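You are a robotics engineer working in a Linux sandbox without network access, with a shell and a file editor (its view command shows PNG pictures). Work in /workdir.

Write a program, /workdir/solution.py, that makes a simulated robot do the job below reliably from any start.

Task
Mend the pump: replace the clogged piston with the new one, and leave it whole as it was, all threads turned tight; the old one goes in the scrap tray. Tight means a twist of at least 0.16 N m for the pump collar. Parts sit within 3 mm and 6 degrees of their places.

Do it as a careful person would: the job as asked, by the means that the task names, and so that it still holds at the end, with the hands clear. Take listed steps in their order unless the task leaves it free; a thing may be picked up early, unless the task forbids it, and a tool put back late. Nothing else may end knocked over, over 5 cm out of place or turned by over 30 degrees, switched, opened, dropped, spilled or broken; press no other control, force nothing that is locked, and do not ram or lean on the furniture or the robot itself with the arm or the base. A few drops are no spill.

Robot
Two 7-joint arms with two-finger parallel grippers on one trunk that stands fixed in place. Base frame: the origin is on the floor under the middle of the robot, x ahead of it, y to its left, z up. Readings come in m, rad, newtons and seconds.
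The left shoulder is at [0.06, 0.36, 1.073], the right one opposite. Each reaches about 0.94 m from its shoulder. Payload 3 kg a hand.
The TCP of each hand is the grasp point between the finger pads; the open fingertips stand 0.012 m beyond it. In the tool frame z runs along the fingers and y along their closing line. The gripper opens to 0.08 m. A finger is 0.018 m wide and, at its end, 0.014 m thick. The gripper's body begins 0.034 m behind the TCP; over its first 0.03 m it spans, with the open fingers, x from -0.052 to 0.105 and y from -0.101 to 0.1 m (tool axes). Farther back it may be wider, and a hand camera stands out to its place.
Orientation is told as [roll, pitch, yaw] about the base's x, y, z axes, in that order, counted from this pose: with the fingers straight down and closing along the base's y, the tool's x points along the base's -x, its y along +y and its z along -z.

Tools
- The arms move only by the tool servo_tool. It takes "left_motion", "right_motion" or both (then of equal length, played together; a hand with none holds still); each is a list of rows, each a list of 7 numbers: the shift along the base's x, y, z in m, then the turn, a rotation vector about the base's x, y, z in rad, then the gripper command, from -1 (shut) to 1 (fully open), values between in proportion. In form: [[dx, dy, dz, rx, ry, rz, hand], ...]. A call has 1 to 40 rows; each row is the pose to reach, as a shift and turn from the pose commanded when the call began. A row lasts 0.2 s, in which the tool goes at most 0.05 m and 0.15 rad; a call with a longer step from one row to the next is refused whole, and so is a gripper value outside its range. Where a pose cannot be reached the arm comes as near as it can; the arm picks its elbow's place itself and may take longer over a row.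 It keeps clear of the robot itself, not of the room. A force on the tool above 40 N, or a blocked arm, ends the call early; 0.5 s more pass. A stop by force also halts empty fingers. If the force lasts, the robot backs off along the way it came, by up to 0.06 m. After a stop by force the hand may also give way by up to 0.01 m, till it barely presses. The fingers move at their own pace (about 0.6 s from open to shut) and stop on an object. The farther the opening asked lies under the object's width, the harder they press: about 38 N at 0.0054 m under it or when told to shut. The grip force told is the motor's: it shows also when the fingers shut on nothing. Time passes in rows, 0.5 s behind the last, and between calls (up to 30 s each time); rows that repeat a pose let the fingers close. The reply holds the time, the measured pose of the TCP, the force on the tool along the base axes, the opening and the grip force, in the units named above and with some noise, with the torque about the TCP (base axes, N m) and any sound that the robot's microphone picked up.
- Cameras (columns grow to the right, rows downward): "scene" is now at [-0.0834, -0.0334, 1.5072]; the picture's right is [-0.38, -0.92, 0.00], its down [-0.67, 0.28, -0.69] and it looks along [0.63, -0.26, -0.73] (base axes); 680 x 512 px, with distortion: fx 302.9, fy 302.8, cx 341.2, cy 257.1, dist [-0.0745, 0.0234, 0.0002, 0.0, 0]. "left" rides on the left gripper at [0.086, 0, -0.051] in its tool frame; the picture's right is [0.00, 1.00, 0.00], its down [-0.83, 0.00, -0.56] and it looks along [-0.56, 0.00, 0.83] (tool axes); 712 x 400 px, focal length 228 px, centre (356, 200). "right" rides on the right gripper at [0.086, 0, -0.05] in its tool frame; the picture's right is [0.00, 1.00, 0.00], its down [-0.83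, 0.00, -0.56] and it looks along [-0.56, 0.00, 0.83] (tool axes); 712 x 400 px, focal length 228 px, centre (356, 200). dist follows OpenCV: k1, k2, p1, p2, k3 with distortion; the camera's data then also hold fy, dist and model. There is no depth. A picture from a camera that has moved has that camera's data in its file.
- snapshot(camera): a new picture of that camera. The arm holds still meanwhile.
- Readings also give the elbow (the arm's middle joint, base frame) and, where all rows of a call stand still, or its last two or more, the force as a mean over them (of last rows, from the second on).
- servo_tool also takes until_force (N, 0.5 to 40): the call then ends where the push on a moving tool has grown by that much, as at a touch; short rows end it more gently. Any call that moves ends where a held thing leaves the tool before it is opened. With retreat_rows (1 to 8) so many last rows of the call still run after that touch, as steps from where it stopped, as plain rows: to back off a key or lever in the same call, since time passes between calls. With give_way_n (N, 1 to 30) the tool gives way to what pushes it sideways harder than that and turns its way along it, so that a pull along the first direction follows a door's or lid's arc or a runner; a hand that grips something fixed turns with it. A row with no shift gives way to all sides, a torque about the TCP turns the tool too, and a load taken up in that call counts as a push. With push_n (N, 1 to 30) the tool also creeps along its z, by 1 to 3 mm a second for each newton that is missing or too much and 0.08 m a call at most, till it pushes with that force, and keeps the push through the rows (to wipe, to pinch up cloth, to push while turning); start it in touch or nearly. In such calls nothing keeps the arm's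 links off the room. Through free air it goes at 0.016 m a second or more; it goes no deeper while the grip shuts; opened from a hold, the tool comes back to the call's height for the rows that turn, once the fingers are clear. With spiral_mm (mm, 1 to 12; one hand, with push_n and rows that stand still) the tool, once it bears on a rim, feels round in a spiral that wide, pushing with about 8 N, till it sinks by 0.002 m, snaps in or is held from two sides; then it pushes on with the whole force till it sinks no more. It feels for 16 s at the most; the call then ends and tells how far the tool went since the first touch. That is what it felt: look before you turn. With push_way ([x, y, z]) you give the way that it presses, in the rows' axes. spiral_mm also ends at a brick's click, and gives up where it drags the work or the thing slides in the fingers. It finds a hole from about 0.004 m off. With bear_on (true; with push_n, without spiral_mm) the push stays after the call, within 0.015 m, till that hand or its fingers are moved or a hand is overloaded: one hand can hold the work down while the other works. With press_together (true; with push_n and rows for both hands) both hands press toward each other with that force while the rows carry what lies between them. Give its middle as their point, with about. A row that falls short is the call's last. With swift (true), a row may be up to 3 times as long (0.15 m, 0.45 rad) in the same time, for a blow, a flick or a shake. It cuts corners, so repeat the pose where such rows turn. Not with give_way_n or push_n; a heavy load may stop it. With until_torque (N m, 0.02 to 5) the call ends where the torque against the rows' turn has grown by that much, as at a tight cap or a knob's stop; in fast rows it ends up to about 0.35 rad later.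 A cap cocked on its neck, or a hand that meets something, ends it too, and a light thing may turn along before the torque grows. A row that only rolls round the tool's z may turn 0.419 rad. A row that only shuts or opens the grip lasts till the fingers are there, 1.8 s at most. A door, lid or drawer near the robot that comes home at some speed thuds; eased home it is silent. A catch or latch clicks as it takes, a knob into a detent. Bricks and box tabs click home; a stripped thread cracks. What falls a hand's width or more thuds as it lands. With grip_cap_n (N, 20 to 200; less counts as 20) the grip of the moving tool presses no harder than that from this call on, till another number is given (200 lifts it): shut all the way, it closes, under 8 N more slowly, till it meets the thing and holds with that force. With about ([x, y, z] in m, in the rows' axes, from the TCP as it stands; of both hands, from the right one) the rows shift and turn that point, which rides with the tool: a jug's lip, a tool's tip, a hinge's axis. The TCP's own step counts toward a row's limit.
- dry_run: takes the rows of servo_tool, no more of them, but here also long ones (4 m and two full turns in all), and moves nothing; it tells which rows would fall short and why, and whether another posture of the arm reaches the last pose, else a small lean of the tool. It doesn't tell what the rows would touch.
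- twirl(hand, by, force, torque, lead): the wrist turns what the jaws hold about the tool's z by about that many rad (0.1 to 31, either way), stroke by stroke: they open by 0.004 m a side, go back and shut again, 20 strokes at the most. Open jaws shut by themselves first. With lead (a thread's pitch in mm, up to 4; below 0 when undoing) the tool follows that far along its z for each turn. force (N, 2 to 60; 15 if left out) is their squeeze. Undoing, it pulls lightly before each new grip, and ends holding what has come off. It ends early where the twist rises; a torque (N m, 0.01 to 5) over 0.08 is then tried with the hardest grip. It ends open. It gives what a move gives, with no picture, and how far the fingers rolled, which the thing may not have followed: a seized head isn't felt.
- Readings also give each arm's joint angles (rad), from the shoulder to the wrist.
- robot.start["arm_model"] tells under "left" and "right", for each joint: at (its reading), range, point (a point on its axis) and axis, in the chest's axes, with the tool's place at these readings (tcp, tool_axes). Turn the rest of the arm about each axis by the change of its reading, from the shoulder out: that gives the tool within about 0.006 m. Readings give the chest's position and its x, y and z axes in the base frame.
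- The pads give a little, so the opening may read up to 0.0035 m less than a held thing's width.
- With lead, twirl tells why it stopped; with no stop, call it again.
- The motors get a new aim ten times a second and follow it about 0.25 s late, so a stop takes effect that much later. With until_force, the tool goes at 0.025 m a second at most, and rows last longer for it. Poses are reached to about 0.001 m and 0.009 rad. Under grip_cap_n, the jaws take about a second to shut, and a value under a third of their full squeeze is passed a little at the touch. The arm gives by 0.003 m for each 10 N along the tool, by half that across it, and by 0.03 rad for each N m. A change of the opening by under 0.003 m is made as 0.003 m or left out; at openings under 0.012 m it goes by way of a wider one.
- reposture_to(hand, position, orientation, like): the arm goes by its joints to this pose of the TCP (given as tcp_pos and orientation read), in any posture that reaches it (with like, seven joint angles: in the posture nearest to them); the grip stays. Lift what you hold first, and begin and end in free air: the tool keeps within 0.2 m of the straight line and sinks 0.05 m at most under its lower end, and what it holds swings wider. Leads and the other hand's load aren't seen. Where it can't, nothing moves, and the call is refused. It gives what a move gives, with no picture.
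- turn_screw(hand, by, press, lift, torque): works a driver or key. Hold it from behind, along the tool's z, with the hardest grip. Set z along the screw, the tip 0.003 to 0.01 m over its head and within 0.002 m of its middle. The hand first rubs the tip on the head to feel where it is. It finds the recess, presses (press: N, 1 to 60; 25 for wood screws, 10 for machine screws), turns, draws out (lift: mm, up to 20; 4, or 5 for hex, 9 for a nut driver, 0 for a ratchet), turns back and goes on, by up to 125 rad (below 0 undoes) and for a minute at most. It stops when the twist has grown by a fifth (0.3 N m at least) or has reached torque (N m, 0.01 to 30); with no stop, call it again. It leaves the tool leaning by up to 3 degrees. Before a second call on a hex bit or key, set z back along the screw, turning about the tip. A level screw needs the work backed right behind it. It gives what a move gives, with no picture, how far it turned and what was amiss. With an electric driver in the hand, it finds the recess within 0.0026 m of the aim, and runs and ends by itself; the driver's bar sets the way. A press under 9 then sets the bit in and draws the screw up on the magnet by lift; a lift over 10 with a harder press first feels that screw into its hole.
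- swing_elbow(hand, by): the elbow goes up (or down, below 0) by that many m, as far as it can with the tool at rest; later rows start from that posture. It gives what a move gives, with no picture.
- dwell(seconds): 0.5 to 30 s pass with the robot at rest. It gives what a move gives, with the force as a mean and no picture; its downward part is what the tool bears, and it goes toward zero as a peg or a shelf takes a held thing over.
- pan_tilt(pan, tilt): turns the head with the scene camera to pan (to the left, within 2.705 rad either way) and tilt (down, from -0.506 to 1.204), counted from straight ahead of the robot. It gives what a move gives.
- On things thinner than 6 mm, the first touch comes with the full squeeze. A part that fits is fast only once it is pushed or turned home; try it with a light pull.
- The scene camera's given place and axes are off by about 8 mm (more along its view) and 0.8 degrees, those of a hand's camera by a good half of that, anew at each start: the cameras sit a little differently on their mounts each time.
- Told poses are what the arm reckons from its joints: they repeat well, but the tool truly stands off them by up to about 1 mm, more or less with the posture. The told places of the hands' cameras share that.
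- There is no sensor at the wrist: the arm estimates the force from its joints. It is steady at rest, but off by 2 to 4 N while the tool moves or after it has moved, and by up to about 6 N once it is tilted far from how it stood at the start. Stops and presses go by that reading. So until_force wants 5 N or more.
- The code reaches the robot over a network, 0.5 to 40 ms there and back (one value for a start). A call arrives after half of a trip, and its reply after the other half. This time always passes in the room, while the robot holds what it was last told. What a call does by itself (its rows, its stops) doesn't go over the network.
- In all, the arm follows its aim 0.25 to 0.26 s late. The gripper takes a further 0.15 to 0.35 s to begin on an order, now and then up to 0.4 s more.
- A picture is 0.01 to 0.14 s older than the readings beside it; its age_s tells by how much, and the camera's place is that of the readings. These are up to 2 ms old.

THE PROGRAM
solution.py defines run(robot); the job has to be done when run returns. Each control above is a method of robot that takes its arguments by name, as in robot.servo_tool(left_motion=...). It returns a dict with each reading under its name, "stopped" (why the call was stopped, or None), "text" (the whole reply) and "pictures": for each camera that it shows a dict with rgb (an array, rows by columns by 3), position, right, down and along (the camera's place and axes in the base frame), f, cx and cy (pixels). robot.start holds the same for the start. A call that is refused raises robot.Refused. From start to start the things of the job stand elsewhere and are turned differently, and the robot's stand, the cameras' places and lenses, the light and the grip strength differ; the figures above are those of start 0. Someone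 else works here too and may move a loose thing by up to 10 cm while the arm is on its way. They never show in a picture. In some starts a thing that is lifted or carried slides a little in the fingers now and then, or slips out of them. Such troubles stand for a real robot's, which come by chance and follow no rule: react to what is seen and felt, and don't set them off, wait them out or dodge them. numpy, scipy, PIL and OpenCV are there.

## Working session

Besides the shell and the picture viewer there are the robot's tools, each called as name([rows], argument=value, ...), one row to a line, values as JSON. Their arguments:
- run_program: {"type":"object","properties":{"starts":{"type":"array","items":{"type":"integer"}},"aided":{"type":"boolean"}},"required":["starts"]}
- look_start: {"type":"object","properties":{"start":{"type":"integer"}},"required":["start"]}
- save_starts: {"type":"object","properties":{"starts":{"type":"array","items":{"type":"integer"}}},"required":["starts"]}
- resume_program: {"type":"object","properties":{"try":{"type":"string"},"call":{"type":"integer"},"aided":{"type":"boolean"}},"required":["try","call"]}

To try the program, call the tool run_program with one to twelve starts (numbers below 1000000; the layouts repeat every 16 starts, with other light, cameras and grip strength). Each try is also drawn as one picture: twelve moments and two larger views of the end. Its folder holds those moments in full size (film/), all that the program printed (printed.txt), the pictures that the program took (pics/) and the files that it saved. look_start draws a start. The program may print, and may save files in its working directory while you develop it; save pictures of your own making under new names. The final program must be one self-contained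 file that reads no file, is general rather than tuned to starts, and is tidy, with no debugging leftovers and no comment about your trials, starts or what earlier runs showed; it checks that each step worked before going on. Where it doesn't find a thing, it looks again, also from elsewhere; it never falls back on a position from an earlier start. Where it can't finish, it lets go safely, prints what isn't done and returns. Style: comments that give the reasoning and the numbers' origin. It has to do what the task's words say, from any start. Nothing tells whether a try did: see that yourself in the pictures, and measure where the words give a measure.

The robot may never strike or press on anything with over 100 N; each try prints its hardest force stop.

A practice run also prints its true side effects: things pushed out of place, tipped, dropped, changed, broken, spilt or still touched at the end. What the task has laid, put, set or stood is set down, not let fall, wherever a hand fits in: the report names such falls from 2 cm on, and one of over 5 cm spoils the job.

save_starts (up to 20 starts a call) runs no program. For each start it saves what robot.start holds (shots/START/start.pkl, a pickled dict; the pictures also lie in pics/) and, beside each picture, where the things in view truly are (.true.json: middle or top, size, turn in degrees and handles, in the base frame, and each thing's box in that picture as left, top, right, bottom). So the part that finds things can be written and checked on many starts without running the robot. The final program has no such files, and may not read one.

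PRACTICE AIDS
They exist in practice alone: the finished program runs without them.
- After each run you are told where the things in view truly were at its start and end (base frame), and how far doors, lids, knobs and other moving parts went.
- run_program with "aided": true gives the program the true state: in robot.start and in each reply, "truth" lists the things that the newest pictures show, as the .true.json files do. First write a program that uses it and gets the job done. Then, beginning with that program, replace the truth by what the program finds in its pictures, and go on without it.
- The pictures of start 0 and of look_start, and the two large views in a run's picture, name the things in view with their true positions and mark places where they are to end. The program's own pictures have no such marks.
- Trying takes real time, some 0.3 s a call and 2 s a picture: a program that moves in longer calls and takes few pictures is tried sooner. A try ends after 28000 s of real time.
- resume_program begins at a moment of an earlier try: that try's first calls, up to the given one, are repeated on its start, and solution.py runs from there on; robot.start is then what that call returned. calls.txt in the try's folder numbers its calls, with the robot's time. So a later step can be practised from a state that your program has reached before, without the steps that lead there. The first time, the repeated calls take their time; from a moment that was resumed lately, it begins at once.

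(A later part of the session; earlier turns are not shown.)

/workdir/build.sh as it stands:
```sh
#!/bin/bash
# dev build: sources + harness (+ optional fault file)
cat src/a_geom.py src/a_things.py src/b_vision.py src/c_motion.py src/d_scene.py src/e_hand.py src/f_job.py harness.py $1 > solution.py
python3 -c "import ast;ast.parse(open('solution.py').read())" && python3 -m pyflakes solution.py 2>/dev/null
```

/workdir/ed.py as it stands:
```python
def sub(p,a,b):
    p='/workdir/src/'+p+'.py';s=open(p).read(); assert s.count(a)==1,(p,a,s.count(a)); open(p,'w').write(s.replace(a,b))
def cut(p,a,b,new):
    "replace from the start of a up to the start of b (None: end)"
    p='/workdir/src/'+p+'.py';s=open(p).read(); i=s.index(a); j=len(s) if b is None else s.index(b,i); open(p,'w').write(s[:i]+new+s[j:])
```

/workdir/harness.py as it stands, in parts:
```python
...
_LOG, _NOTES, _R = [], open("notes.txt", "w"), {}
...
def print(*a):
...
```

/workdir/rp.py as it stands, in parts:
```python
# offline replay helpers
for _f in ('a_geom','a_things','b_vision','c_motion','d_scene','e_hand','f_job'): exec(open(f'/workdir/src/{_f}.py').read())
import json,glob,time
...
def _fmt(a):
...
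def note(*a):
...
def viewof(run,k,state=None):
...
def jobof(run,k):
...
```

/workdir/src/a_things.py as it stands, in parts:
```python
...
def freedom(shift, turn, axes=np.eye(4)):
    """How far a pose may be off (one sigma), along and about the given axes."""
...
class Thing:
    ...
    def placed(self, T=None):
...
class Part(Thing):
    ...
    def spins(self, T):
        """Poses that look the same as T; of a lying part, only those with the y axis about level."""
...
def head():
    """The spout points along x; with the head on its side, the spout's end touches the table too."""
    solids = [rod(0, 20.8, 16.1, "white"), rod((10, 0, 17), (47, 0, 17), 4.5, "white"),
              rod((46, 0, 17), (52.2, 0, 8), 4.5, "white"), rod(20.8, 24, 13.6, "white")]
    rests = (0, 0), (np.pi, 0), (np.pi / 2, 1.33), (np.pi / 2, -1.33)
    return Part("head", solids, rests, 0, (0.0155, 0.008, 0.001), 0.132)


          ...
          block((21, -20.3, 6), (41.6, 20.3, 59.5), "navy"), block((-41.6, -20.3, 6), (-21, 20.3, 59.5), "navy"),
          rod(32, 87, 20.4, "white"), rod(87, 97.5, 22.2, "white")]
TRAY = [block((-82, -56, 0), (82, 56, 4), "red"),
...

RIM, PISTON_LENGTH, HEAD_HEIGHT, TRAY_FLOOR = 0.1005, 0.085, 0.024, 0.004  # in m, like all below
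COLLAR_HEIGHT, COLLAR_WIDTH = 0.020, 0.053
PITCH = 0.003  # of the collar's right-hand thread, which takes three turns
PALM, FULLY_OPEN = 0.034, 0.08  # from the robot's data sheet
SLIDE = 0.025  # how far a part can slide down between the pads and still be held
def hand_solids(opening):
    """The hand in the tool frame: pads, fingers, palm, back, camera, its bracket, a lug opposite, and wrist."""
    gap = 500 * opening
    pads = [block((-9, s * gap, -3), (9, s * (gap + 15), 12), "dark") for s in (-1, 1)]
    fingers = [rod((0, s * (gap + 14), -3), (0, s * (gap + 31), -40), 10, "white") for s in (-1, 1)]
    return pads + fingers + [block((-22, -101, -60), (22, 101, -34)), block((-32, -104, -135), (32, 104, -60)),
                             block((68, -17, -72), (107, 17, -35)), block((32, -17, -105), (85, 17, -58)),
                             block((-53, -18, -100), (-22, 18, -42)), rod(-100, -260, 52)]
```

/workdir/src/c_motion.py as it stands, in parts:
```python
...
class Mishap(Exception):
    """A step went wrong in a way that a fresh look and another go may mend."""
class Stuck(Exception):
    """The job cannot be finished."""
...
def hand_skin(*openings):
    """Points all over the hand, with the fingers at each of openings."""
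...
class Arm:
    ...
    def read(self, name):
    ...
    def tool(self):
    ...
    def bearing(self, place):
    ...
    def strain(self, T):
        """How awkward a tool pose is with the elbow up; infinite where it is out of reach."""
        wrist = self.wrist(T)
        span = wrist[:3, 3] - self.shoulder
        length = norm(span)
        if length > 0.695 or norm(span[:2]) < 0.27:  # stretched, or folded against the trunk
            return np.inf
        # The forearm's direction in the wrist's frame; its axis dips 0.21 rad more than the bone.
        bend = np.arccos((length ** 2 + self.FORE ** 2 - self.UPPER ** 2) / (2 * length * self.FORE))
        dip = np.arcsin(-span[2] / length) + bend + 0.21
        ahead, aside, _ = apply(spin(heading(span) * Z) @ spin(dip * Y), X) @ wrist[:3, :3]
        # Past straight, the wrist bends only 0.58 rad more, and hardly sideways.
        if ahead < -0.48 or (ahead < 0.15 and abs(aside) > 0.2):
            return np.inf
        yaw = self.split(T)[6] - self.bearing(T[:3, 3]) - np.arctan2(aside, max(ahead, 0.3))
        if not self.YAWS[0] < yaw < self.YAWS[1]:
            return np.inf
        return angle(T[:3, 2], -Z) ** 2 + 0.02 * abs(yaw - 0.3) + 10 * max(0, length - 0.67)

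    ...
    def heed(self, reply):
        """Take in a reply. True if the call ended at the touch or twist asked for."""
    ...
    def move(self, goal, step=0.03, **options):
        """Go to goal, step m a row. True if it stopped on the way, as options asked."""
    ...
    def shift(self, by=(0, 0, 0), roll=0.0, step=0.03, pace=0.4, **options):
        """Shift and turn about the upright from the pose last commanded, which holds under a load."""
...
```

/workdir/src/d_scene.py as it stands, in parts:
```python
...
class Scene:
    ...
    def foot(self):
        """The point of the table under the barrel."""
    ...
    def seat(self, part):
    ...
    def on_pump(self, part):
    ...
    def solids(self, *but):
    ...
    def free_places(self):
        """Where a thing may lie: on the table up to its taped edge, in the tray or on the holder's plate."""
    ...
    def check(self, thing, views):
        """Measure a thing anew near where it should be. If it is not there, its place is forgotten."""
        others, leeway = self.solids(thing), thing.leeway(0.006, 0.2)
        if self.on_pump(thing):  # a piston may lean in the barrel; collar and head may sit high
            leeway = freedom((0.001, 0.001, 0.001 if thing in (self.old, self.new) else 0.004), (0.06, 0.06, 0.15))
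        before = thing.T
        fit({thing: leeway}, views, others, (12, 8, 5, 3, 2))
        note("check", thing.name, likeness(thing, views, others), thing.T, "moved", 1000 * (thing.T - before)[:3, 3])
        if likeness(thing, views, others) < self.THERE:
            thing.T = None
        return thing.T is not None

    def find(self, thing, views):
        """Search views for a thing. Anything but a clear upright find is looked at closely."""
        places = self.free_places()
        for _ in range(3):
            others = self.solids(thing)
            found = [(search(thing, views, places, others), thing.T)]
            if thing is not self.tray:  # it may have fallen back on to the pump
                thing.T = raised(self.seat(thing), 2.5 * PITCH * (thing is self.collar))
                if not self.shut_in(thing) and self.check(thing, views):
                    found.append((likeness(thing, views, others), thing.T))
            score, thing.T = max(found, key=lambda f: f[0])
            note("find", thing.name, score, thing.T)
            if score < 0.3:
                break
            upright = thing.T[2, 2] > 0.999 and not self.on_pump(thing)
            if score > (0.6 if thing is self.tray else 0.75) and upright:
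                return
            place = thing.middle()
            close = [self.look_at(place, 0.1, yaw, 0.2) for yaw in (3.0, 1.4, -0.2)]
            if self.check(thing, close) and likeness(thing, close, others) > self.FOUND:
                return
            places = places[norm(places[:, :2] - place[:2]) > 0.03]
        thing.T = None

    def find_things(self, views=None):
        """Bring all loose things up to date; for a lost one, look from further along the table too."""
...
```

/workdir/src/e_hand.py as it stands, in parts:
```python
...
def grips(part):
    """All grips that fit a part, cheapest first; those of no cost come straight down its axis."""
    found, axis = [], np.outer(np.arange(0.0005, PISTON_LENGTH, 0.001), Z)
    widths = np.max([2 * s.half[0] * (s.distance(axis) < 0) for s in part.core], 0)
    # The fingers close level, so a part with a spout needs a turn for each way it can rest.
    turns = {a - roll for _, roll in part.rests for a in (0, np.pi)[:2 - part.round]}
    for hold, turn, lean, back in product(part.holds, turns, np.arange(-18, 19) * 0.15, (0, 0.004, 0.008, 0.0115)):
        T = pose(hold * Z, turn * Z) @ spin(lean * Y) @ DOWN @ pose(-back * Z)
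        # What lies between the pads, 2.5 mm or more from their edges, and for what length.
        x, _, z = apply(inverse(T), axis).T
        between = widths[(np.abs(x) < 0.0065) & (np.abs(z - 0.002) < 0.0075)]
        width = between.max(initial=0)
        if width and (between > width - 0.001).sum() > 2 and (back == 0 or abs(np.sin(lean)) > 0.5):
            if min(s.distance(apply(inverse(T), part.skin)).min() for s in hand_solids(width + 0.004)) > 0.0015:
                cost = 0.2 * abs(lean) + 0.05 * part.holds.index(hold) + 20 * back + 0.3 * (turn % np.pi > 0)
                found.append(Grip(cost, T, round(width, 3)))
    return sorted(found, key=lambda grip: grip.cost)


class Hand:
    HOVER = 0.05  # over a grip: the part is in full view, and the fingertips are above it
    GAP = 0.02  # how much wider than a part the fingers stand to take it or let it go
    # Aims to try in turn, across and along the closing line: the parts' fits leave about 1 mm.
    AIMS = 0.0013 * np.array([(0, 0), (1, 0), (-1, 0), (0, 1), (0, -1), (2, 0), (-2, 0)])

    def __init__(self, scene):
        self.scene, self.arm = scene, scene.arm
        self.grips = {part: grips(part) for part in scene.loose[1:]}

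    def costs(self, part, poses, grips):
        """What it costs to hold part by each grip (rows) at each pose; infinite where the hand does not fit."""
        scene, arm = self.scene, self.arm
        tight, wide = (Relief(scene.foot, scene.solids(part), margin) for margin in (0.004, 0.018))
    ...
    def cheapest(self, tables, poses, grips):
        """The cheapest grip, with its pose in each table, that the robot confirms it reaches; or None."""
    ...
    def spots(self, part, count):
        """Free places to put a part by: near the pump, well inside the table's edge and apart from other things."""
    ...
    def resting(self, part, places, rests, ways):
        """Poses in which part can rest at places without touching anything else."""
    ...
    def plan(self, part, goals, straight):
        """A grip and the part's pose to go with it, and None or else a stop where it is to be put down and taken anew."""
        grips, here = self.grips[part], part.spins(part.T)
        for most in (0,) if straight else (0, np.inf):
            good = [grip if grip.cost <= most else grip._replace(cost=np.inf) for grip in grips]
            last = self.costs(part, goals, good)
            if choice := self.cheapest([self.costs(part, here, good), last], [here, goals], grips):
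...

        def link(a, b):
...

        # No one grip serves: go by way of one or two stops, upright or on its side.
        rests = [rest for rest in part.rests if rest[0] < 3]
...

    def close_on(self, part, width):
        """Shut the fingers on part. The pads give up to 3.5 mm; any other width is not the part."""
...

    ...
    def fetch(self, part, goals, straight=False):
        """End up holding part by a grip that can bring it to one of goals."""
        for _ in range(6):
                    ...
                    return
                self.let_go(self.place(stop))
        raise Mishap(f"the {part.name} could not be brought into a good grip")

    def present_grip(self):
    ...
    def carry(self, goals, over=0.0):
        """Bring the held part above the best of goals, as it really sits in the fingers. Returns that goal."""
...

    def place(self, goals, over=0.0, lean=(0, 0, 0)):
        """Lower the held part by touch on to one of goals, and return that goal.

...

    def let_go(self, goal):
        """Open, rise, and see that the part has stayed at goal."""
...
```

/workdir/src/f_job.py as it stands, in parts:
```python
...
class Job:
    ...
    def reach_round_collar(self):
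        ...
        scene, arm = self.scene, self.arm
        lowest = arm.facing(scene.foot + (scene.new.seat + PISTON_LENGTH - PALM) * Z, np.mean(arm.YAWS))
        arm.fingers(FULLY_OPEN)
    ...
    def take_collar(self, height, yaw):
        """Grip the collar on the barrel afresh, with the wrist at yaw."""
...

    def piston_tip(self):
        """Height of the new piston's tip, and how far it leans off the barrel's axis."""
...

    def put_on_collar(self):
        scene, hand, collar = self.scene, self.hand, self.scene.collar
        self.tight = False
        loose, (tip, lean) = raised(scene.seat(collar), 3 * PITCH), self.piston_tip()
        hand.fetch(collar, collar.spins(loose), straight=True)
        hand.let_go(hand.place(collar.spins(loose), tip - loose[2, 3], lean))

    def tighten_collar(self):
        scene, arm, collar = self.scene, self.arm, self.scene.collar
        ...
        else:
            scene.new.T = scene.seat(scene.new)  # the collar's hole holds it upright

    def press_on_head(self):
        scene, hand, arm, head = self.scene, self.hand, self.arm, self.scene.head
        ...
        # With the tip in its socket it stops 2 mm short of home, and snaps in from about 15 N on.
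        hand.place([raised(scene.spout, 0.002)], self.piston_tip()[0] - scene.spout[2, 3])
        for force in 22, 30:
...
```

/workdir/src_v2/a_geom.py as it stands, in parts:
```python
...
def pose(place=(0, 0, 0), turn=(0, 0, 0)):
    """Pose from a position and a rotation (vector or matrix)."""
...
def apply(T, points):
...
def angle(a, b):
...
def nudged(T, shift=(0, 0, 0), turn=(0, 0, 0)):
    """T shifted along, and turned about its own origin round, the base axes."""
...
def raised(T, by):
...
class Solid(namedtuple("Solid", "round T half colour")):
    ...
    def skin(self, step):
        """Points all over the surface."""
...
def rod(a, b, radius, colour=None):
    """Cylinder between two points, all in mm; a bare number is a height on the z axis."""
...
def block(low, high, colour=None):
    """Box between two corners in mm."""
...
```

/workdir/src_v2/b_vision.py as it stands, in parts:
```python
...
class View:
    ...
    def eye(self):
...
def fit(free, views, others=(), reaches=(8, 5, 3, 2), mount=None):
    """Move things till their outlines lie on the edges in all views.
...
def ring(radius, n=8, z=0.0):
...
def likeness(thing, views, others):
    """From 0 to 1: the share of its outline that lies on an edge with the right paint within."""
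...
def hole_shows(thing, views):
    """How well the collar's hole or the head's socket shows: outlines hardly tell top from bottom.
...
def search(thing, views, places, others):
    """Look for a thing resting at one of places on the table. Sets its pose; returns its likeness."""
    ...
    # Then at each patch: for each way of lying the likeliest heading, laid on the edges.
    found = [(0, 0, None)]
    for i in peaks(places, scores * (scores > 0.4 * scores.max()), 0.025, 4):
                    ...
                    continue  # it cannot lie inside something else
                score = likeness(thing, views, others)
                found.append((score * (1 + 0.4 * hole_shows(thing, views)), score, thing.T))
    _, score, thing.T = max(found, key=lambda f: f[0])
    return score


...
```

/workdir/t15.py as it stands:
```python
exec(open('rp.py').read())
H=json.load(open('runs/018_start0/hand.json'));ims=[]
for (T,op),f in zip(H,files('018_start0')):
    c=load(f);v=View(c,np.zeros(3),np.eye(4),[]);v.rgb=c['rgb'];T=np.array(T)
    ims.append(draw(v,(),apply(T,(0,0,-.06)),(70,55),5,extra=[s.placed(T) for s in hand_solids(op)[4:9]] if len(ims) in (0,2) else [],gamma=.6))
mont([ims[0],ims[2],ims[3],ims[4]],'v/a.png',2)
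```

```bash
cd /workdir && python3 - <<'E'
from ed import *
sub('c_motion','length > 0.695 or','length > 0.716 or')
sub('a_things','''    return pads + fingers + [block((-22, -101, -60), (22, 101, -34)), block((-32, -104, -135), (32, 104, -60)),
                             block((68, -17, -72), (107, 17, -35)), block((32, -17, -105), (85, 17, -58)),
                             block((-53, -18, -100), (-22, 18, -42)), rod(-100, -260, 52)]''','''    camera = block((-13, -15, -18), (13, 15, 4)).placed(pose((0.086, 0, -0.05), -0.59 * Y))
    return pads + fingers + [block((-22, -101, -60), (22, 101, -34)), block((-32, -104, -135), (32, 104, -60)),
                             camera, rod((30, 0, -96), (86, 0, -68), 14), block((-53, -17, -100), (-22, 17, -43)),
                             rod(-100, -260, 52)]''')
sub('a_things','rod(32, 87, 20.4, "white"), rod(87, 97.5, 22.2, "white")]','rod(32, 87, 20.4, "white"), rod(87, 97.5, 22.2, "white"), rod(97.5, 98.5, 16)]')
sub('e_hand','np.arange(-18, 19) * 0.15','np.arange(-36, 37) * 0.075')
sub('e_hand','''    # Aims to try in turn, across and along the closing line: the parts' fits leave about 1 mm.
    AIMS = 0.0013 * np.array([(0, 0), (1, 0), (-1, 0), (0, 1), (0, -1), (2, 0), (-2, 0)])
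''','''    # Aims to try in turn. The tightest fit, the collar's hole over the piston's shoulder, leaves 0.9 mm all round.
    AIMS = np.vstack([ring(0, 1), ring(0.001, 6)[[0, 3, 1, 4, 2, 5]], ring(0.002, 10)])
''')
cut('e_hand','    def place(self','    def let_go','''    def feel_down(self, tool, aims):
        """Lower the tool by touch, trying aims wherever its load catches on a rim. True if it got down to tool."""
        arm, aim = self.arm, np.zeros(3)
        arm.move(raised(tool, arm.tool[2, 3] - tool[2, 3]))
        for _ in range(4):
            if not arm.move(nudged(tool, aim - 0.015 * Z), 0.002, until_force=5):
                raise Mishap(f"the {self.scene.held.name} finds nothing to rest on")
            caught = arm.tool[2, 3]
            note("lowered", self.scene.held.name, 1000 * (arm.tool - tool)[:3, 3], 1000 * aim[:2])
            if caught - tool[2, 3] < 0.004:  # on a rim it stops 7 mm high or more
                return True
            arm.move(raised(nudged(tool, aim), caught - tool[2, 3] + 0.002))
            for other in aims:
                arm.shift(other - aim)
                aim = other
                arm.shift(-0.004 * Z)  # 2 mm past the rim, which is 7 N if it still bears
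                note("  probe", 1000 * aim[:2], 1000 * (arm.tool[2, 3] - caught), arm.read("contact_force")[2])
                if arm.tool[2, 3] < caught - 0.0012:
                    break
                arm.shift(0.004 * Z)
            else:
                break
        return False

    def place(self, goals, over=0.0):
        """Set the held part on one of goals and return that; from over above it, it goes into or on to something."""
        for _ in range(3):
            goal = self.carry(goals, over)
            if self.feel_down(goal @ self.scene.grip, self.AIMS if over else ()):
                return goal
        raise Mishap(f"the {self.scene.held.name} does not go down into its place")

''')
sub('d_scene','''        if self.on_pump(thing):  # a piston may lean in the barrel; collar and head may sit high
            leeway = freedom((0.001, 0.001, 0.001 if thing in (self.old, self.new) else 0.004), (0.06, 0.06, 0.15))
''','''        if self.on_pump(thing):  # a piston stands flat in the barrel; collar and head may sit high and aslant
            piston = thing in (self.old, self.new)
            leeway = freedom(0.0005, 0) if piston else freedom((0.001, 0.001, 0.004), (0.06, 0.06, 0.15))
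''')
cut('f_job','    def piston_tip','    def tighten_collar','''    def put_on_collar(self):
        scene, hand, collar = self.scene, self.hand, self.scene.collar
        self.tight = False
        goals = collar.spins(raised(scene.seat(collar), 3 * PITCH))
        hand.fetch(collar, goals, straight=True)
        hand.let_go(hand.place(goals, TIP - collar.seat - 3 * PITCH))

''')
sub('f_job','''        else:
            scene.new.T = scene.seat(scene.new)  # the collar's hole holds it upright
''','')
sub('f_job','self.piston_tip()[0] - scene.spout[2, 3])','TIP - head.seat)')
sub('f_job','(scene.new.seat + PISTON_LENGTH - PALM)','(TIP - PALM)')
sub('a_things','''RIM, PISTON_LENGTH, HEAD_HEIGHT, TRAY_FLOOR = 0.1005, 0.085, 0.024, 0.004  # in m, like all below
COLLAR_HEIGHT, COLLAR_WIDTH = 0.020, 0.053
''','''# In m from here on. Heights over the table of the barrel's rim, the piston's tip and the tray's floor:
RIM, TIP, TRAY_FLOOR = 0.1005, 0.143, 0.004
PISTON_LENGTH, HEAD_HEIGHT, COLLAR_HEIGHT, COLLAR_WIDTH = 0.085, 0.024, 0.020, 0.053
''')
# top or bottom
sub('b_vision','''                score = likeness(thing, views, others)
                found.append((score * (1 + 0.4 * hole_shows(thing, views)), score, thing.T))
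    _, score, thing.T = max(found, key=lambda f: f[0])
    return score
''','''                found.append((likeness(thing, views, others), thing.T))
    score, thing.T = max(found, key=lambda f: f[0])
    return score and which_way_up(thing, views, others)


def which_way_up(thing, views, others):
    """Turn a flat-lying collar or head over if that fits the views better. Returns its likeness."""
    if thing.hole is not None and abs(thing.T[2, 2]) > 0.9:
        found, height = [], apply(np.eye(4), thing.skin)[:, 2].max()
        for thing.T in thing.T, thing.T @ pose(height * Z, np.pi * X):
            fit({thing: thing.leeway(0.003, 0.1)}, views, others, (5, 3, 2))
            found.append((likeness(thing, views, others) + hole_shows(thing, views), thing.T))
            note("way up", thing.name, likeness(thing, views, others), hole_shows(thing, views), thing.T)
        _, thing.T = max(found, key=lambda f: f[0])
    return likeness(thing, views, others)
''')
sub('b_vision','found = [(0, 0, None)]','found = [(0, None)]')
sub('b_vision','apply(np.eye(4), thing.skin)[:, 2].max()','thing.skin[:, 2].max()')
sub('d_scene','self.check(thing, close) and likeness(thing, close, others) > self.FOUND','self.check(thing, close) and which_way_up(thing, close, others) > self.FOUND')
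E
cat > t20.py <<'E'
exec(open('rp.py').read())
j=jobof('019_start17',42);s=j.scene
views=[viewof('019_start17',k,42) for k in (39,40,41,42)]
s.collar.T=None
print(search(s.collar,views,s.free_places(),s.solids()),_fmt(s.collar.T))
j=jobof('019_start25',-1);s=j.scene;h=j.hand
t=time.time();r=h.plan(s.new,s.new.spins(s.seat(s.new)),False);print(time.time()-t)
j=jobof('019_start23',24);s=j.scene;h=j.hand
print({p.name:len(g) for p,g in h.grips.items()})
for part in (s.collar,s.head):
    T0=part.T
    for rest in part.rests[1:3]:
        part.T=part.resting(np.r_[T0[:2,3],s.foot[2]],0.5,rest);t=time.time()
        print(part.name,rest)
        try: r=h.plan(part,part.spins(raised(s.seat(part),.009)),True);print('  ok',r[2] and _fmt(r[2][0]),time.time()-t)
        except Stuck as e: print('  ',e)
    part.T=T0
E
python3 t20.py 2>&1 | cut -c1-330; sed -i 's/hand_solids(op)\[4:9\]/hand_solids(op)[6:9]/' t15.py; python3 t15.py
```

```text
way up collar 0.85 -0.02 <563.1 -158.6 759.4 lean 180.0 to -114 x 106.5>
way up collar 0.81 0.20 <562.8 -158.8 739.4 lean 0.0 to 32 x 106.5>
0.8128911613994643 <562.8 -158.8 739.4 lean 0.0 to 32 x 106.5>
plan cost 2.23 0.01 [array([ 0.85,  0.04,  0.81,  0.34, -0.5 ,  0.  ,  3.74]), array([ 0.7 , -0.  ,  0.87, -0.52, -0.3 ,  0.  ,  2.1 ])]
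1.737025260925293
{'new piston': 658, 'clogged piston': 658, 'collar': 615, 'head': 1300}
collar (3.141592653589793, 0)
stops [ inf 3.61 3.37 3.2  3.36  inf  inf  inf  inf  inf 3.61 3.35 3.34 3.74  inf  inf  inf  inf  inf 3.61 3.34 3.37  inf  inf  inf  inf  inf] [0.31 4.58  inf  inf  inf 4.08 3.99 3.45 3.97 0.31  inf  inf  inf  inf 4.08 3.96 3.61 4.37 0.31  inf  inf  inf  inf 4.08 3.8  4.    inf]
plan cost 3.61 0.05 [array([ 0.67, -0.34,  0.76,  0.94,  0.23, -0.  , -1.33]), array([ 0.68, -0.34,  0.77,  0.14, -0.59,  0.  ,  0.23])]
  ok <681.9 -336.6 766.2 lean 90.0 to 13 x 129.8> 22.512417316436768
collar (1.5707963267948966, 0)
stops [ inf 0.98 0.65 0.66 0.88 1.01 0.77 0.69 0.66  inf 0.94 0.65 0.66 0.68 0.99 0.77 0.87 0.65  inf 0.64 0.65 0.66 0.68 0.69 0.85 0.67 0.65] [0.31 4.58  inf  inf  inf 4.08 3.99 3.45 3.97 0.31  inf  inf  inf  inf 4.08 3.96 3.61 4.37 0.31  inf  inf  inf  inf 4.08 3.8  4.    inf]
plan cost 0.69 0.05 [array([ 0.68, -0.32,  0.77,  0.11,  0.14, -0.  ,  0.51]), array([ 0.69, -0.34,  0.77,  0.11, -0.14,  0.  , -1.33])]
  ok <688.8 -325.5 766.2 lean 90.0 to -77 x 39.8> 22.54257822036743
head (3.141592653589793, 0)
stops [ inf  inf  inf  inf  inf  inf  inf  inf  inf  inf  inf  inf  inf  inf  inf  inf  inf  inf 4.   4.51  inf  inf  inf  inf  inf  inf  inf  inf  inf  inf  inf  inf  inf  inf  inf  inf  inf  inf  inf  inf  inf 4.19 4.2
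  inf  inf  inf  inf  inf  inf  inf  inf  inf  inf  inf  inf  inf  inf  inf  inf  inf  inf  inf  inf  inf 3.99 3.99  inf  inf  inf] [0.04 0.05 0.06 0.04 0.02 0.03 0.05 0.06  inf  inf  inf  inf  inf  inf  inf  inf  inf  inf  inf  inf  inf  inf  inf  inf 0.34 0.06 0.07 0.04 0.32 0.03 0.05 0.06  inf  inf  inf  inf  inf  inf  inf  i
  inf  inf  inf  inf  inf  inf 0.35 0.04  inf 0.33 0.05 0.06  inf  inf  inf  inf  inf  inf  inf  inf  inf  inf  inf  inf  inf  inf]
   the hand finds no way to take the head as it lies
head (1.5707963267948966, 1.33)
stops [ inf  inf  inf  inf  inf  inf  inf  inf 1.41 1.42 1.43 1.45 1.47 1.45 1.44 1.43  inf  inf  inf  inf  inf  inf  inf  inf  inf  inf  inf  inf  inf  inf  inf  inf 1.71 1.42 1.44 1.45 1.77 1.48 1.63 1.43  inf  inf  inf
  inf  inf  inf  inf  inf  inf  inf  inf  inf  inf  inf  inf 1.42 1.43 1.45 2.09 1.76 1.44 1.73  inf  inf  inf  inf  inf  inf  inf] [0.04 0.05 0.06 0.04 0.02 0.03 0.05 0.06  inf  inf  inf  inf  inf  inf  inf  inf  inf  inf  inf  inf  inf  inf  inf  inf 0.34 0.06 0.07 0.04 0.32 0.03 0.05 0.06  inf  inf  inf  inf  inf  inf  inf  i
  inf  inf  inf  inf  inf  inf 0.35 0.04  inf 0.33 0.05 0.06  inf  inf  inf  inf  inf  inf  inf  inf  inf  inf  inf  inf  inf  inf]
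   the hand finds no way to take the head as it lies
```

View /workdir/v/a.png

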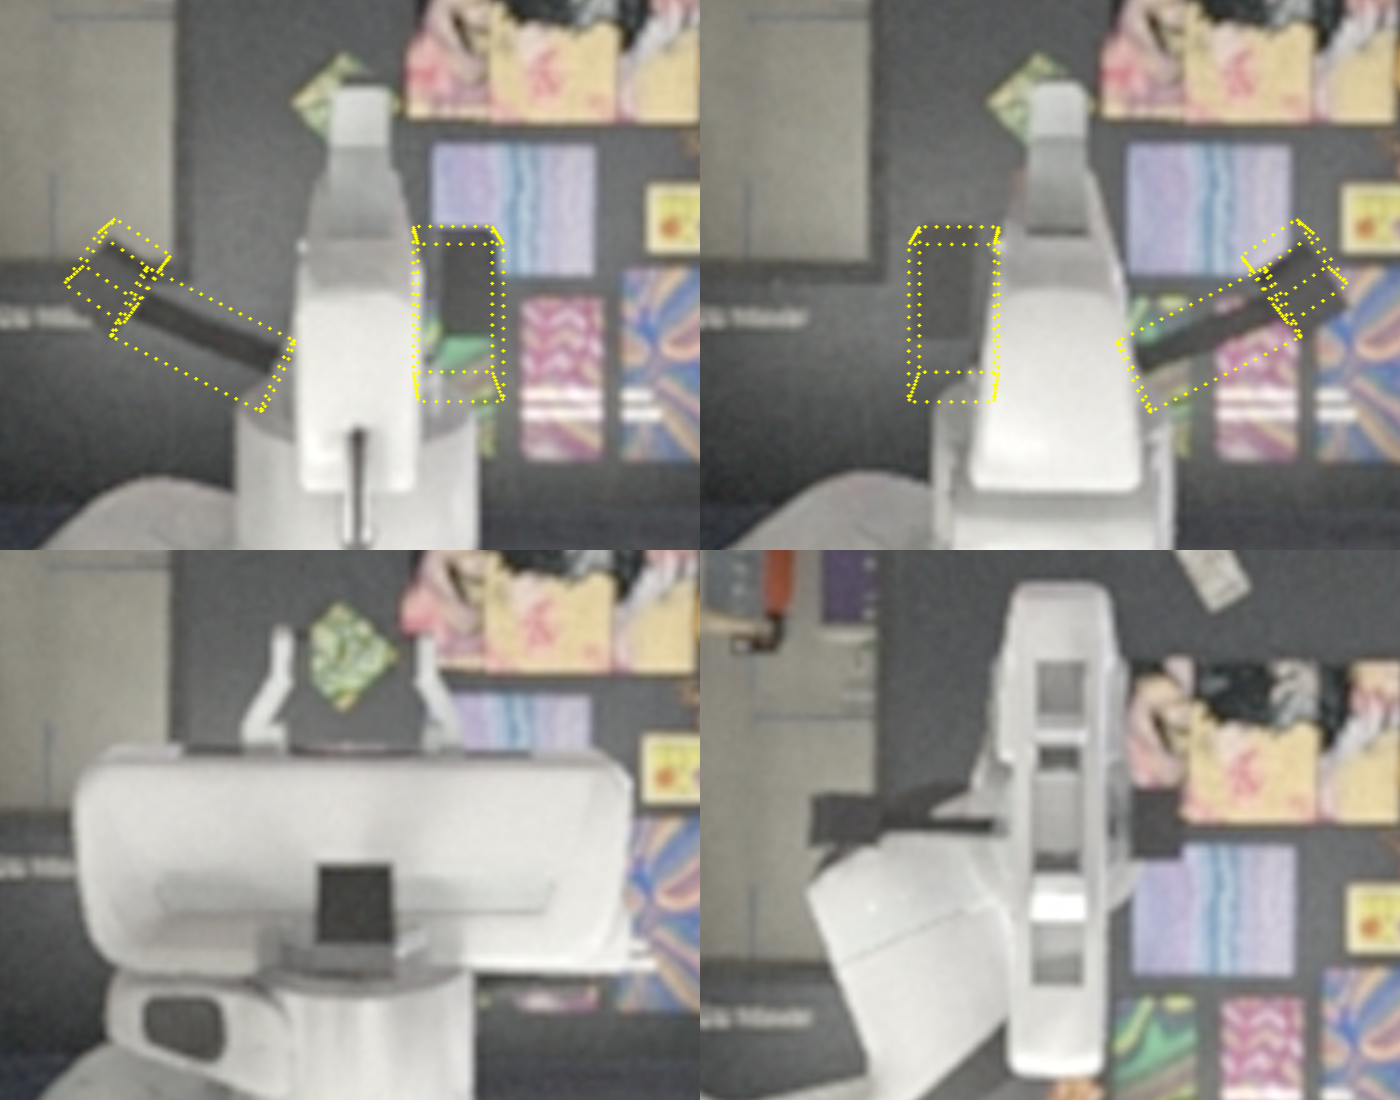

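```bash
cd /workdir && python3 - <<'E'
from ed import *
sub('a_things','block((-13, -15, -18), (13, 15, 4))','block((-13, -15, -22), (13, 15, 4))')
E
cat > t21.py <<'E'
exec(open('rp.py').read())
p=head();p.holds=(0.0155,0.008,0.004,0.001)
G=grips(p);rows=[]
def low(T,g): return 1000*apply(T@g.T,hand_skin(g.width,round(g.width+.02,3)))[:,2].min()
R=[p.resting(np.zeros(3),0,r) for r in p.rests]
for g in G:
    l=[low(T,g) for T in R];t=[np.degrees(angle((T@g.T)[:3,2],-Z)) for T in R]
    if l[2]>1 and t[2]<80: rows.append((g.cost,1000*g.T[2,3],*l[:3],*t[:3]))
rows=np.array(rows);print(len(rows));print('cost tcpz low(up,down,side) tilt(up,down,side)')
r=rows[rows[:,5]<84];print(r[np.argsort(-r[:,2])[:6]])
r=rows[rows[:,6]<84];print(r[np.argsort(-r[:,3])[:4]])
E
python3 t21.py
```

```text
118
cost tcpz low(up,down,side) tilt(up,down,side)
[[   0.88    7.45  -12.28 -171.56    5.91   55.86  124.14   34.14]
 [   0.8     5.49  -14.25 -169.6     3.01   55.86  124.14   34.14]
 [   0.89    6.72  -17.86 -156.32   11.91   60.16  119.84   29.84]
 [   0.82    4.98  -19.6  -154.58    8.87   60.16  119.84   29.84]
 [   0.74    2.99  -21.59 -152.59    5.4    60.16  119.84   29.84]
 [   0.66    1.    -23.58 -150.6     1.93   60.16  119.84   29.84]]
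[[   1.12   -5.64 -249.89    9.64    1.27  146.1    33.9    56.1 ]
 [   1.04   -3.54 -193.22    8.36    2.13  124.62   55.38   34.62]
 [   1.07   -2.64 -246.89    6.64    1.27  146.1    33.9    56.1 ]
 [   1.09   -1.55 -245.8     5.54    3.22  146.1    33.9    56.1 ]]
```

```bash
cd /workdir && python3 - <<'E'
from ed import *
sub('a_things','(0.0155, 0.008, 0.001), 0.132','(0.0155, 0.008, 0.002), 0.132')
cut('e_hand','        # No one grip serves','    def close_on','''        # No one grip serves: go by way of one or two stops, upright or on its side. Where the
        # hand would touch the table first, an upright part may be let go up to 16 mm above it.
        rests = [rest for rest in part.rests if rest[0] < 3]
        ways = self.arm.bearing(self.scene.foot) + np.arange(8) * np.pi / 4
        stops, takes, puts = [], [], []
        for rest in self.resting(part, self.spots(part, 3), rests, ways):
            poses = part.spins(rest)
            above = [raised(T, 0.016) for T in poses if T[2, 2] > 0.9]
            stops.append(poses + above)
            takes.append(self.costs(part, poses, grips))
            puts.append(np.hstack([takes[-1], 1.5 + self.costs(part, above, grips)]))
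        first, onward = self.costs(part, here, grips), [link(take, last) for take in takes]
        onward = [min(own, *(1 + link(take, put) + then for put, then in zip(puts, onward))) for take, own in zip(takes, onward)]
        totals = [link(first, put) + then for put, then in zip(puts, onward)]
        note("stops", np.sort(totals)[:6])
        for k in np.argsort(totals):
            if totals[k] < np.inf and (choice := self.cheapest([first, puts[k]], [here, stops[k]], grips)):
                return choice[0], choice[1][0], stops[k]
        raise Stuck(f"the hand finds no way to take the {part.name} as it lies")

''')
sub('e_hand','''                self.let_go(self.place(stop))
''','''                self.place(stop)
                self.let_go(stop[0])
''')
sub('e_hand','nudged(tool, aim - 0.015 * Z)','nudged(tool, aim - SLIDE * Z)')
E
sed -i '1,5{/^j=jobof(.019_start17/d;/^views=/d;/^s.collar.T=None/d;/^print(search/d}' t20.py; python3 t20.py 2>&1 | cut -c1-230
cat > x_diag.py <<'E'

_reach = Job.reach_round_collar
def _r(self):
    h = _reach(self)
    if not _R.get("felt"):
        _R["felt"] = out = []
        for yaw in (0.3 - np.pi / 2, 0.3, 0.3 + np.pi / 2, 3.4):
            self.take_collar(h + 0.0015, yaw)
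            self.arm.heed(self.robot.dwell(seconds=0.5))
            T = self.arm.tool; out.append(1000 * (T[:3, 3] - self.scene.foot) @ T[:3, 1])
        note("felt axis", np.array(out))
    return h
Job.reach_round_collar = _r
E
./build.sh x_diag.py
```

```text
plan cost 2.23 0.01 [array([ 0.85,  0.04,  0.81,  0.34, -0.5 ,  0.  ,  3.74]), array([ 0.7 , -0.  ,  0.87, -0.52, -0.3 ,  0.  ,  2.1 ])]
1.6259520053863525
{'new piston': 658, 'clogged piston': 658, 'collar': 615, 'head': 1212}
collar (3.141592653589793, 0)
stops [8.19 9.06 9.28 9.28  inf  inf]
plan cost 3.61 0.05 [array([ 0.67, -0.34,  0.76,  0.94,  0.23, -0.  , -1.33]), array([ 0.68, -0.34,  0.77,  0.14, -0.59,  0.  ,  0.23])]
  ok <681.9 -336.6 766.2 lean 90.0 to 13 x 129.8> 26.791276931762695
collar (1.5707963267948966, 0)
stops [4.14 4.48 4.62 4.66 4.67 4.74]
plan cost 0.69 0.05 [array([ 0.68, -0.32,  0.77,  0.11,  0.14, -0.  ,  0.51]), array([ 0.69, -0.34,  0.77,  0.11, -0.14,  0.  , -1.33])]
  ok <688.8 -325.5 766.2 lean 90.0 to -77 x 39.8> 26.05013608932495
head (3.141592653589793, 0)
stops [inf inf inf inf inf inf]
   the hand finds no way to take the head as it lies
head (1.5707963267948966, 1.33)
stops [5.3  5.32 5.91 7.43 7.43 7.46]
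plan cost 5.28 0.03 [array([ 0.58, -0.33,  0.76, -0.29,  0.52,  0.  ,  3.64]), array([ 0.58, -0.33,  0.76,  0.87,  0.44, -0.  , -1.1 ])]
  ok <575.8 -320.0 739.6 lean 0.0 to 0 x -166.8> 9.291608572006226
```

```bash
cd /workdir && python3 - <<'E'
from ed import *
sub('a_things','(0.0155, 0.008, 0.002), 0.132','(0.0155, 0.008, 0.001), 0.132')
E
python3 t20.py 2>&1 | tail -8 | cut -c1-200; ./build.sh x_diag.py
```

```text
  ok <688.8 -325.5 766.2 lean 90.0 to -77 x 39.8> 25.737077713012695
head (3.141592653589793, 0)
stops [inf inf inf inf inf inf]
   the hand finds no way to take the head as it lies
head (1.5707963267948966, 1.33)
stops [5.3  5.32 5.91 7.43 7.43 7.46]
plan cost 5.28 0.03 [array([ 0.58, -0.33,  0.76, -0.29,  0.52,  0.  ,  3.64]), array([ 0.58, -0.33,  0.76,  0.87,  0.44, -0.  , -1.1 ])]
  ok <575.8 -320.0 739.6 lean 0.0 to 0 x -166.8> 10.231318712234497
```

run_program(starts=[32,33,34,35,36,38,40,41,42,44], aided=true)

```text
start 32: the program ran to its end; ended at 480 s after 302 calls; force stops 1, the hardest at 40 N; side effects: none; picture: runs/023_start32/film.png
truly, at the start (base frame, m): new piston middle [0.851, -0.356, 0.782], turned -106.0 degrees; pump collar middle [0.75, -0.21, 0.834], turned 0.0 degrees; pump head middle [0.75, -0.23, 0.884], turned 0.0 degrees; clogged piston middle [0.75, -0.21, 0.84], turned 0.0 degrees; scrap top [0.49, -0.21, 0.744], turned 0.0 degrees; leaflet middle [0.671, -0.022, 0.873], turned 1.0 degrees; splash guard middle [0.41, 0.343, 0.793], turned -180.0 degrees; leaflet middle [0.705, 0.201, 0.873], turned -180.0 degrees; scrap tray middle [0.49, -0.21, 0.755], turned 0.0 degrees; splash guard middle [0.41, 0.378, 0.793], turned -180.0 degrees; splash guard middle [0.41, 0.412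, 0.793], turned -180.0 degrees
truly, at the end (base frame, m): new piston middle [0.75, -0.211, 0.841], turned -93.0 degrees; pump collar middle [0.75, -0.21, 0.834], turned -150.0 degrees; pump head middle [0.75, -0.23, 0.884], turned 0.0 degrees; clogged piston middle [0.491, -0.21, 0.786], turned 0.0 degrees; scrap top [0.49, -0.21, 0.744], turned 0.0 degrees; leaflet middle [0.671, -0.022, 0.873], turned 1.0 degrees; splash guard middle [0.41, 0.447, 0.793], turned -180.0 degrees; scrap tray middle [0.49, -0.21, 0.755], turned 0.0 degrees; splash guard middle [0.41, 0.412, 0.793], turned -180.0 degrees; splash guard middle [0.41, 0.378, 0.793], turned -180.0 degrees; splash guard middle [0.41, 0.343, 0.793], turned -180.0 degrees
  but: stopped in row 17 (right hand): the force on the tool passed its limit at 40 N (the readings are from after the stop); the commanded pose is now the measured one
The pump is mended and the clogged piston is in the scrap tray.

start 33: the program ran to its end; ended at 414 s after 262 calls; force stops 0; side effects: none; picture: runs/023_start33/film.png
truly, at the start (base frame, m): new piston middle [0.671, -0.097, 0.782], turned 163.0 degrees; pump collar middle [0.75, -0.01, 0.834], turned 0.0 degrees; pump head middle [0.75, -0.03, 0.884], turned 0.0 degrees; clogged piston middle [0.75, -0.01, 0.84], turned 0.0 degrees; scrap top [0.49, -0.01, 0.744], turned 0.0 degrees; leaflet middle [0.729, 0.175, 0.873], turned 3.0 degrees; leaflet middle [0.705, 0.401, 0.873], turned 180.0 degrees; scrap tray middle [0.49, -0.01, 0.755], turned 0.0 degrees
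truly, at the end (base frame, m): new piston middle [0.75, -0.01, 0.84], turned 165.0 degrees; pump collar middle [0.75, -0.01, 0.834], turned -161.0 degrees; pump head middle [0.75, -0.03, 0.884], turned -1.0 degrees; clogged piston middle [0.49, -0.01, 0.786], turned 15.0 degrees; scrap top [0.49, -0.01, 0.744], turned 0.0 degrees; leaflet middle [0.729, 0.175, 0.873], turned 3.0 degrees; splash guard middle [0.41, 0.542, 0.793], turned 180.0 degrees; splash guard middle [0.41, 0.577, 0.793], turned 180.0 degrees; scrap tray middle [0.49, -0.01, 0.755], turned 0.0 degrees; splash guard middle [0.41, 0.612, 0.793], turned 180.0 degrees; splash guard middle [0.41, 0.647, 0.793], turned 180.0 degrees
The pump is mended and the clogged piston is in the scrap tray.

start 34: the program ran to its end; ended at 411 s after 269 calls; force stops 0; side effects: none; picture: runs/023_start34/film.png
truly, at the start (base frame, m): new piston middle [0.891, -0.462, 0.782], turned 105.0 degrees; pump collar middle [0.7, -0.29, 0.834], turned -45.0 degrees; pump head middle [0.686, -0.304, 0.884], turned -45.0 degrees; clogged piston middle [0.7, -0.29, 0.84], turned -45.0 degrees; scrap top [0.516, -0.106, 0.744], turned -45.0 degrees; leaflet middle [0.791, -0.128, 0.873], turned -46.0 degrees; scrap tray middle [0.516, -0.106, 0.755], turned -45.0 degrees
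truly, at the end (base frame, m): new piston middle [0.7, -0.29, 0.841], turned -33.0 degrees; pump collar middle [0.7, -0.29, 0.834], turned 172.0 degrees; pump head middle [0.686, -0.304, 0.884], turned -46.0 degrees; clogged piston middle [0.519, -0.104, 0.786], turned -30.0 degrees; scrap top [0.516, -0.106, 0.744], turned -45.0 degrees; leaflet middle [0.791, -0.128, 0.873], turned -46.0 degrees; scrap tray middle [0.516, -0.106, 0.755], turned -45.0 degrees
The pump is mended and the clogged piston is in the scrap tray.

start 35: the program ran to its end; ended at 549 s after 368 calls; force stops 1, the hardest at 40 N; side effects: none; picture: runs/023_start35/film.png
truly, at the start (base frame, m): new piston middle [0.855, -0.22, 0.782], turned -111.0 degrees; pump collar middle [0.7, -0.11, 0.834], turned 0.0 degrees; pump head middle [0.7, -0.13, 0.884], turned 0.0 degrees; clogged piston middle [0.7, -0.11, 0.84], turned 0.0 degrees; scrap top [0.44, -0.11, 0.744], turned 0.0 degrees; leaflet middle [0.706, 0.085, 0.873], turned -1.0 degrees; leaflet middle [0.655, 0.301, 0.873], turned -180.0 degrees; scrap tray middle [0.44, -0.11, 0.755], turned 0.0 degrees
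truly, at the end (base frame, m): new piston middle [0.701, -0.11, 0.841], turned 102.0 degrees; pump collar middle [0.7, -0.11, 0.834], turned -151.0 degrees; pump head middle [0.7, -0.13, 0.884], turned 0.0 degrees; clogged piston middle [0.44, -0.111, 0.786], turned -1.0 degrees; scrap top [0.44, -0.11, 0.744], turned 0.0 degrees; leaflet middle [0.706, 0.085, 0.873], turned -1.0 degrees; splash guard middle [0.36, 0.512, 0.793], turned -180.0 degrees; splash guard middle [0.36, 0.478, 0.793], turned -180.0 degrees; splash guard middle [0.36, 0.547, 0.793], turned -180.0 degrees; splash guard middle [0.36, 0.443, 0.793], turned -180.0 degrees; scrap tray middle [0.44, -0.11, 0.755], turned 0.0 degrees
  but: the collar is no longer where it was
  but: stopped in row 18 (right hand): the force on the tool passed its limit at 40 N (the readings are from after the stop); the commanded pose is now the measured one
The pump is mended and the clogged piston is in the scrap tray.

start 36: the program ran to its end; ended at 207 s after 123 calls; force stops 0; side effects: wj head on the floor; picture: runs/023_start36/film.png
truly, at the start (base frame, m): new piston middle [0.827, 0.01, 0.782], turned -38.0 degrees; pump collar middle [0.7, -0.01, 0.834], turned 0.0 degrees; pump head middle [0.7, -0.03, 0.884], turned 0.0 degrees; clogged piston middle [0.7, -0.01, 0.84], turned 0.0 degrees; scrap top [0.44, -0.01, 0.744], turned 0.0 degrees; leaflet middle [0.679, 0.175, 0.873], turned 0.0 degrees; leaflet middle [0.655, 0.401, 0.873], turned 180.0 degrees; scrap tray middle [0.44, -0.01, 0.755], turned 0.0 degrees
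truly, at the end (base frame, m): new piston middle [0.827, 0.01, 0.782], turned -38.0 degrees; pump collar middle [0.7, -0.01, 0.834], turned 0.0 degrees; pump head middle [0.141, -0.507, 0.012], turned -49.0 degrees; clogged piston middle [0.7, -0.01, 0.84], turned 0.0 degrees; scrap top [0.44, -0.01, 0.744], turned 0.0 degrees; leaflet middle [0.679, 0.175, 0.873], turned 0.0 degrees; splash guard middle [0.36, 0.542, 0.793], turned 180.0 degrees; splash guard middle [0.36, 0.577, 0.793], turned 180.0 degrees; splash guard middle [0.36, 0.612, 0.793], turned 180.0 degrees; splash guard middle [0.36, 0.647, 0.793], turned 180.0 degrees
  but: stopped in row 5 (right hand): the held thing left the tool; the commanded pose is now the measured one
Not finished, because the head is not to be found. Still to do: find the parts, and all after it.

start 38: the program ran to its end; ended at 506 s after 320 calls; force stops 0; side effects: none; picture: runs/023_start38/film.png
truly, at the start (base frame, m): new piston middle [0.917, -0.451, 0.782], turned -111.0 degrees; pump collar middle [0.771, -0.219, 0.834], turned -45.0 degrees; pump head middle [0.757, -0.233, 0.884], turned -45.0 degrees; clogged piston middle [0.771, -0.219, 0.84], turned -45.0 degrees; scrap top [0.587, -0.035, 0.744], turned -45.0 degrees; scrap tray middle [0.587, -0.035, 0.755], turned -45.0 degrees; leaflet middle [0.898, -0.08, 0.873], turned -46.0 degrees
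truly, at the end (base frame, m): new piston middle [0.931, -0.267, 0.751], turned -121.0 degrees; pump collar middle [0.609, -0.218, 0.75], turned 170.0 degrees; pump head middle [0.736, -0.388, 0.752], turned -60.0 degrees; clogged piston middle [0.589, -0.033, 0.786], turned -31.0 degrees; scrap top [0.587, -0.035, 0.744], turned -45.0 degrees; leaflet middle [0.898, -0.08, 0.873], turned -46.0 degrees; large mixing cup middle [1.195, -0.361, 0.794], turned -141.0 degrees; paint bottle middle [1.259, -0.184, 0.833], turned 120.0 degrees; leaflet middle [1.03, 0.103, 0.873], turned 135.0 degrees
  but: stopped in row 3 (right hand): the held thing left the tool; the commanded pose is now the measured one
  but: stopped in row 9 (right hand): the held thing left the tool; the commanded pose is now the measured one
Not finished, because the hand finds no way to take the new piston as it lies. Still to do: put the new piston in, and all after it.

start 40: the program ran to its end; ended at 422 s after 273 calls; force stops 0; side effects: none; picture: runs/023_start40/film.png
truly, at the start (base frame, m): new piston middle [0.764, -0.143, 0.782], turned -147.0 degrees; pump collar middle [0.7, -0.06, 0.834], turned 0.0 degrees; pump head middle [0.7, -0.08, 0.884], turned 0.0 degrees; clogged piston middle [0.7, -0.06, 0.84], turned 0.0 degrees; scrap top [0.44, -0.06, 0.744], turned 0.0 degrees; leaflet middle [0.701, 0.127, 0.873], turned 3.0 degrees; leaflet middle [0.655, 0.351, 0.873], turned -180.0 degrees
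truly, at the end (base frame, m): new piston middle [0.7, -0.06, 0.84], turned -96.0 degrees; pump collar middle [0.7, -0.06, 0.834], turned -158.0 degrees; pump head middle [0.7, -0.08, 0.884], turned -1.0 degrees; clogged piston middle [0.441, -0.06, 0.786], turned 16.0 degrees; scrap top [0.44, -0.06, 0.744], turned 0.0 degrees; leaflet middle [0.701, 0.127, 0.873], turned 3.0 degrees; splash guard middle [0.36, 0.493, 0.793], turned -180.0 degrees; splash guard middle [0.36, 0.528, 0.793], turned -180.0 degrees; splash guard middle [0.36, 0.562, 0.793], turned -180.0 degrees; scrap tray middle [0.44, -0.06, 0.755], turned 0.0 degrees; splash guard middle [0.36, 0.597, 0.793], turned -180.0 degrees
The pump is mended and the clogged piston is in the scrap tray.

start 41: the program ran to its end; ended at 412 s after 262 calls; force stops 0; side effects: none; picture: runs/023_start41/film.png
truly, at the start (base frame, m): new piston middle [0.859, 0.037, 0.782], turned -146.0 degrees; pump collar middle [0.7, -0.01, 0.834], turned 0.0 degrees; pump head middle [0.7, -0.03, 0.884], turned 0.0 degrees; clogged piston middle [0.7, -0.01, 0.84], turned 0.0 degrees; scrap top [0.44, -0.01, 0.744], turned 0.0 degrees; leaflet middle [0.684, 0.181, 0.873], turned 1.0 degrees; leaflet middle [0.655, 0.401, 0.873], turned -180.0 degrees
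truly, at the end (base frame, m): new piston middle [0.699, -0.01, 0.84], turned -152.0 degrees; pump collar middle [0.7, -0.01, 0.834], turned -150.0 degrees; pump head middle [0.7, -0.03, 0.884], turned 0.0 degrees; clogged piston middle [0.439, -0.009, 0.786], turned 15.0 degrees; scrap top [0.44, -0.01, 0.744], turned 0.0 degrees; leaflet middle [0.684, 0.181, 0.873], turned 1.0 degrees; splash guard middle [0.36, 0.543, 0.793], turned -180.0 degrees; splash guard middle [0.36, 0.578, 0.793], turned -180.0 degrees; scrap tray middle [0.44, -0.01, 0.755], turned 0.0 degrees; splash guard middle [0.36, 0.612, 0.793], turned -180.0 degrees; splash guard middle [0.36, 0.647, 0.793], turned -180.0 degrees
The pump is mended and the clogged piston is in the scrap tray.

start 42: the program ran to its end; ended at 435 s after 278 calls; force stops 0; side effects: none; picture: runs/023_start42/film.png
truly, at the start (base frame, m): new piston middle [0.791, -0.565, 0.782], turned 118.0 degrees; pump collar middle [0.7, -0.29, 0.834], turned -45.0 degrees; pump head middle [0.686, -0.304, 0.884], turned -45.0 degrees; clogged piston middle [0.7, -0.29, 0.84], turned -45.0 degrees; scrap top [0.516, -0.106, 0.744], turned -45.0 degrees; scrap tray middle [0.516, -0.106, 0.755], turned -45.0 degrees
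truly, at the end (base frame, m): new piston middle [0.7, -0.29, 0.84], turned 158.0 degrees; pump collar middle [0.7, -0.29, 0.834], turned 174.0 degrees; pump head middle [0.686, -0.304, 0.884], turned -45.0 degrees; clogged piston middle [0.519, -0.104, 0.786], turned -31.0 degrees; scrap top [0.516, -0.106, 0.744], turned -45.0 degrees; leaflet middle [0.821, -0.14, 0.873], turned -44.0 degrees; scrap tray middle [0.516, -0.106, 0.755], turned -45.0 degrees
The pump is mended and the clogged piston is in the scrap tray.

start 44: the program ran to its end; ended at 487 s after 306 calls; force stops 0; side effects: none; picture: runs/023_start44/film.png
truly, at the start (base frame, m): new piston middle [0.81, -0.057, 0.782], turned 133.0 degrees; pump collar middle [0.7, -0.01, 0.834], turned 0.0 degrees; pump head middle [0.7, -0.03, 0.884], turned 0.0 degrees; clogged piston middle [0.7, -0.01, 0.84], turned 0.0 degrees; scrap top [0.44, -0.01, 0.744], turned 0.0 degrees; leaflet middle [0.621, 0.176, 0.873], turned 2.0 degrees; leaflet middle [0.655, 0.401, 0.873], turned -180.0 degrees; scrap tray middle [0.44, -0.01, 0.755], turned 0.0 degrees
truly, at the end (base frame, m): new piston middle [0.7, -0.01, 0.84], turned -1.0 degrees; pump collar middle [0.7, -0.01, 0.834], turned -149.0 degrees; pump head middle [0.7, -0.03, 0.884], turned 0.0 degrees; clogged piston middle [0.44, -0.01, 0.786], turned 7.0 degrees; scrap top [0.44, -0.01, 0.744], turned 0.0 degrees; leaflet middle [0.621, 0.176, 0.873], turned 2.0 degrees; splash guard middle [0.36, 0.543, 0.793], turned -180.0 degrees; splash guard middle [0.36, 0.578, 0.793], turned -180.0 degrees; scrap tray middle [0.44, -0.01, 0.755], turned 0.0 degrees; splash guard middle [0.36, 0.612, 0.793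], turned -180.0 degrees; splash guard middle [0.36, 0.647, 0.793], turned -180.0 degrees
  but: the new piston sits badly in the fingers
The pump is mended and the clogged piston is in the scrap tray.
```

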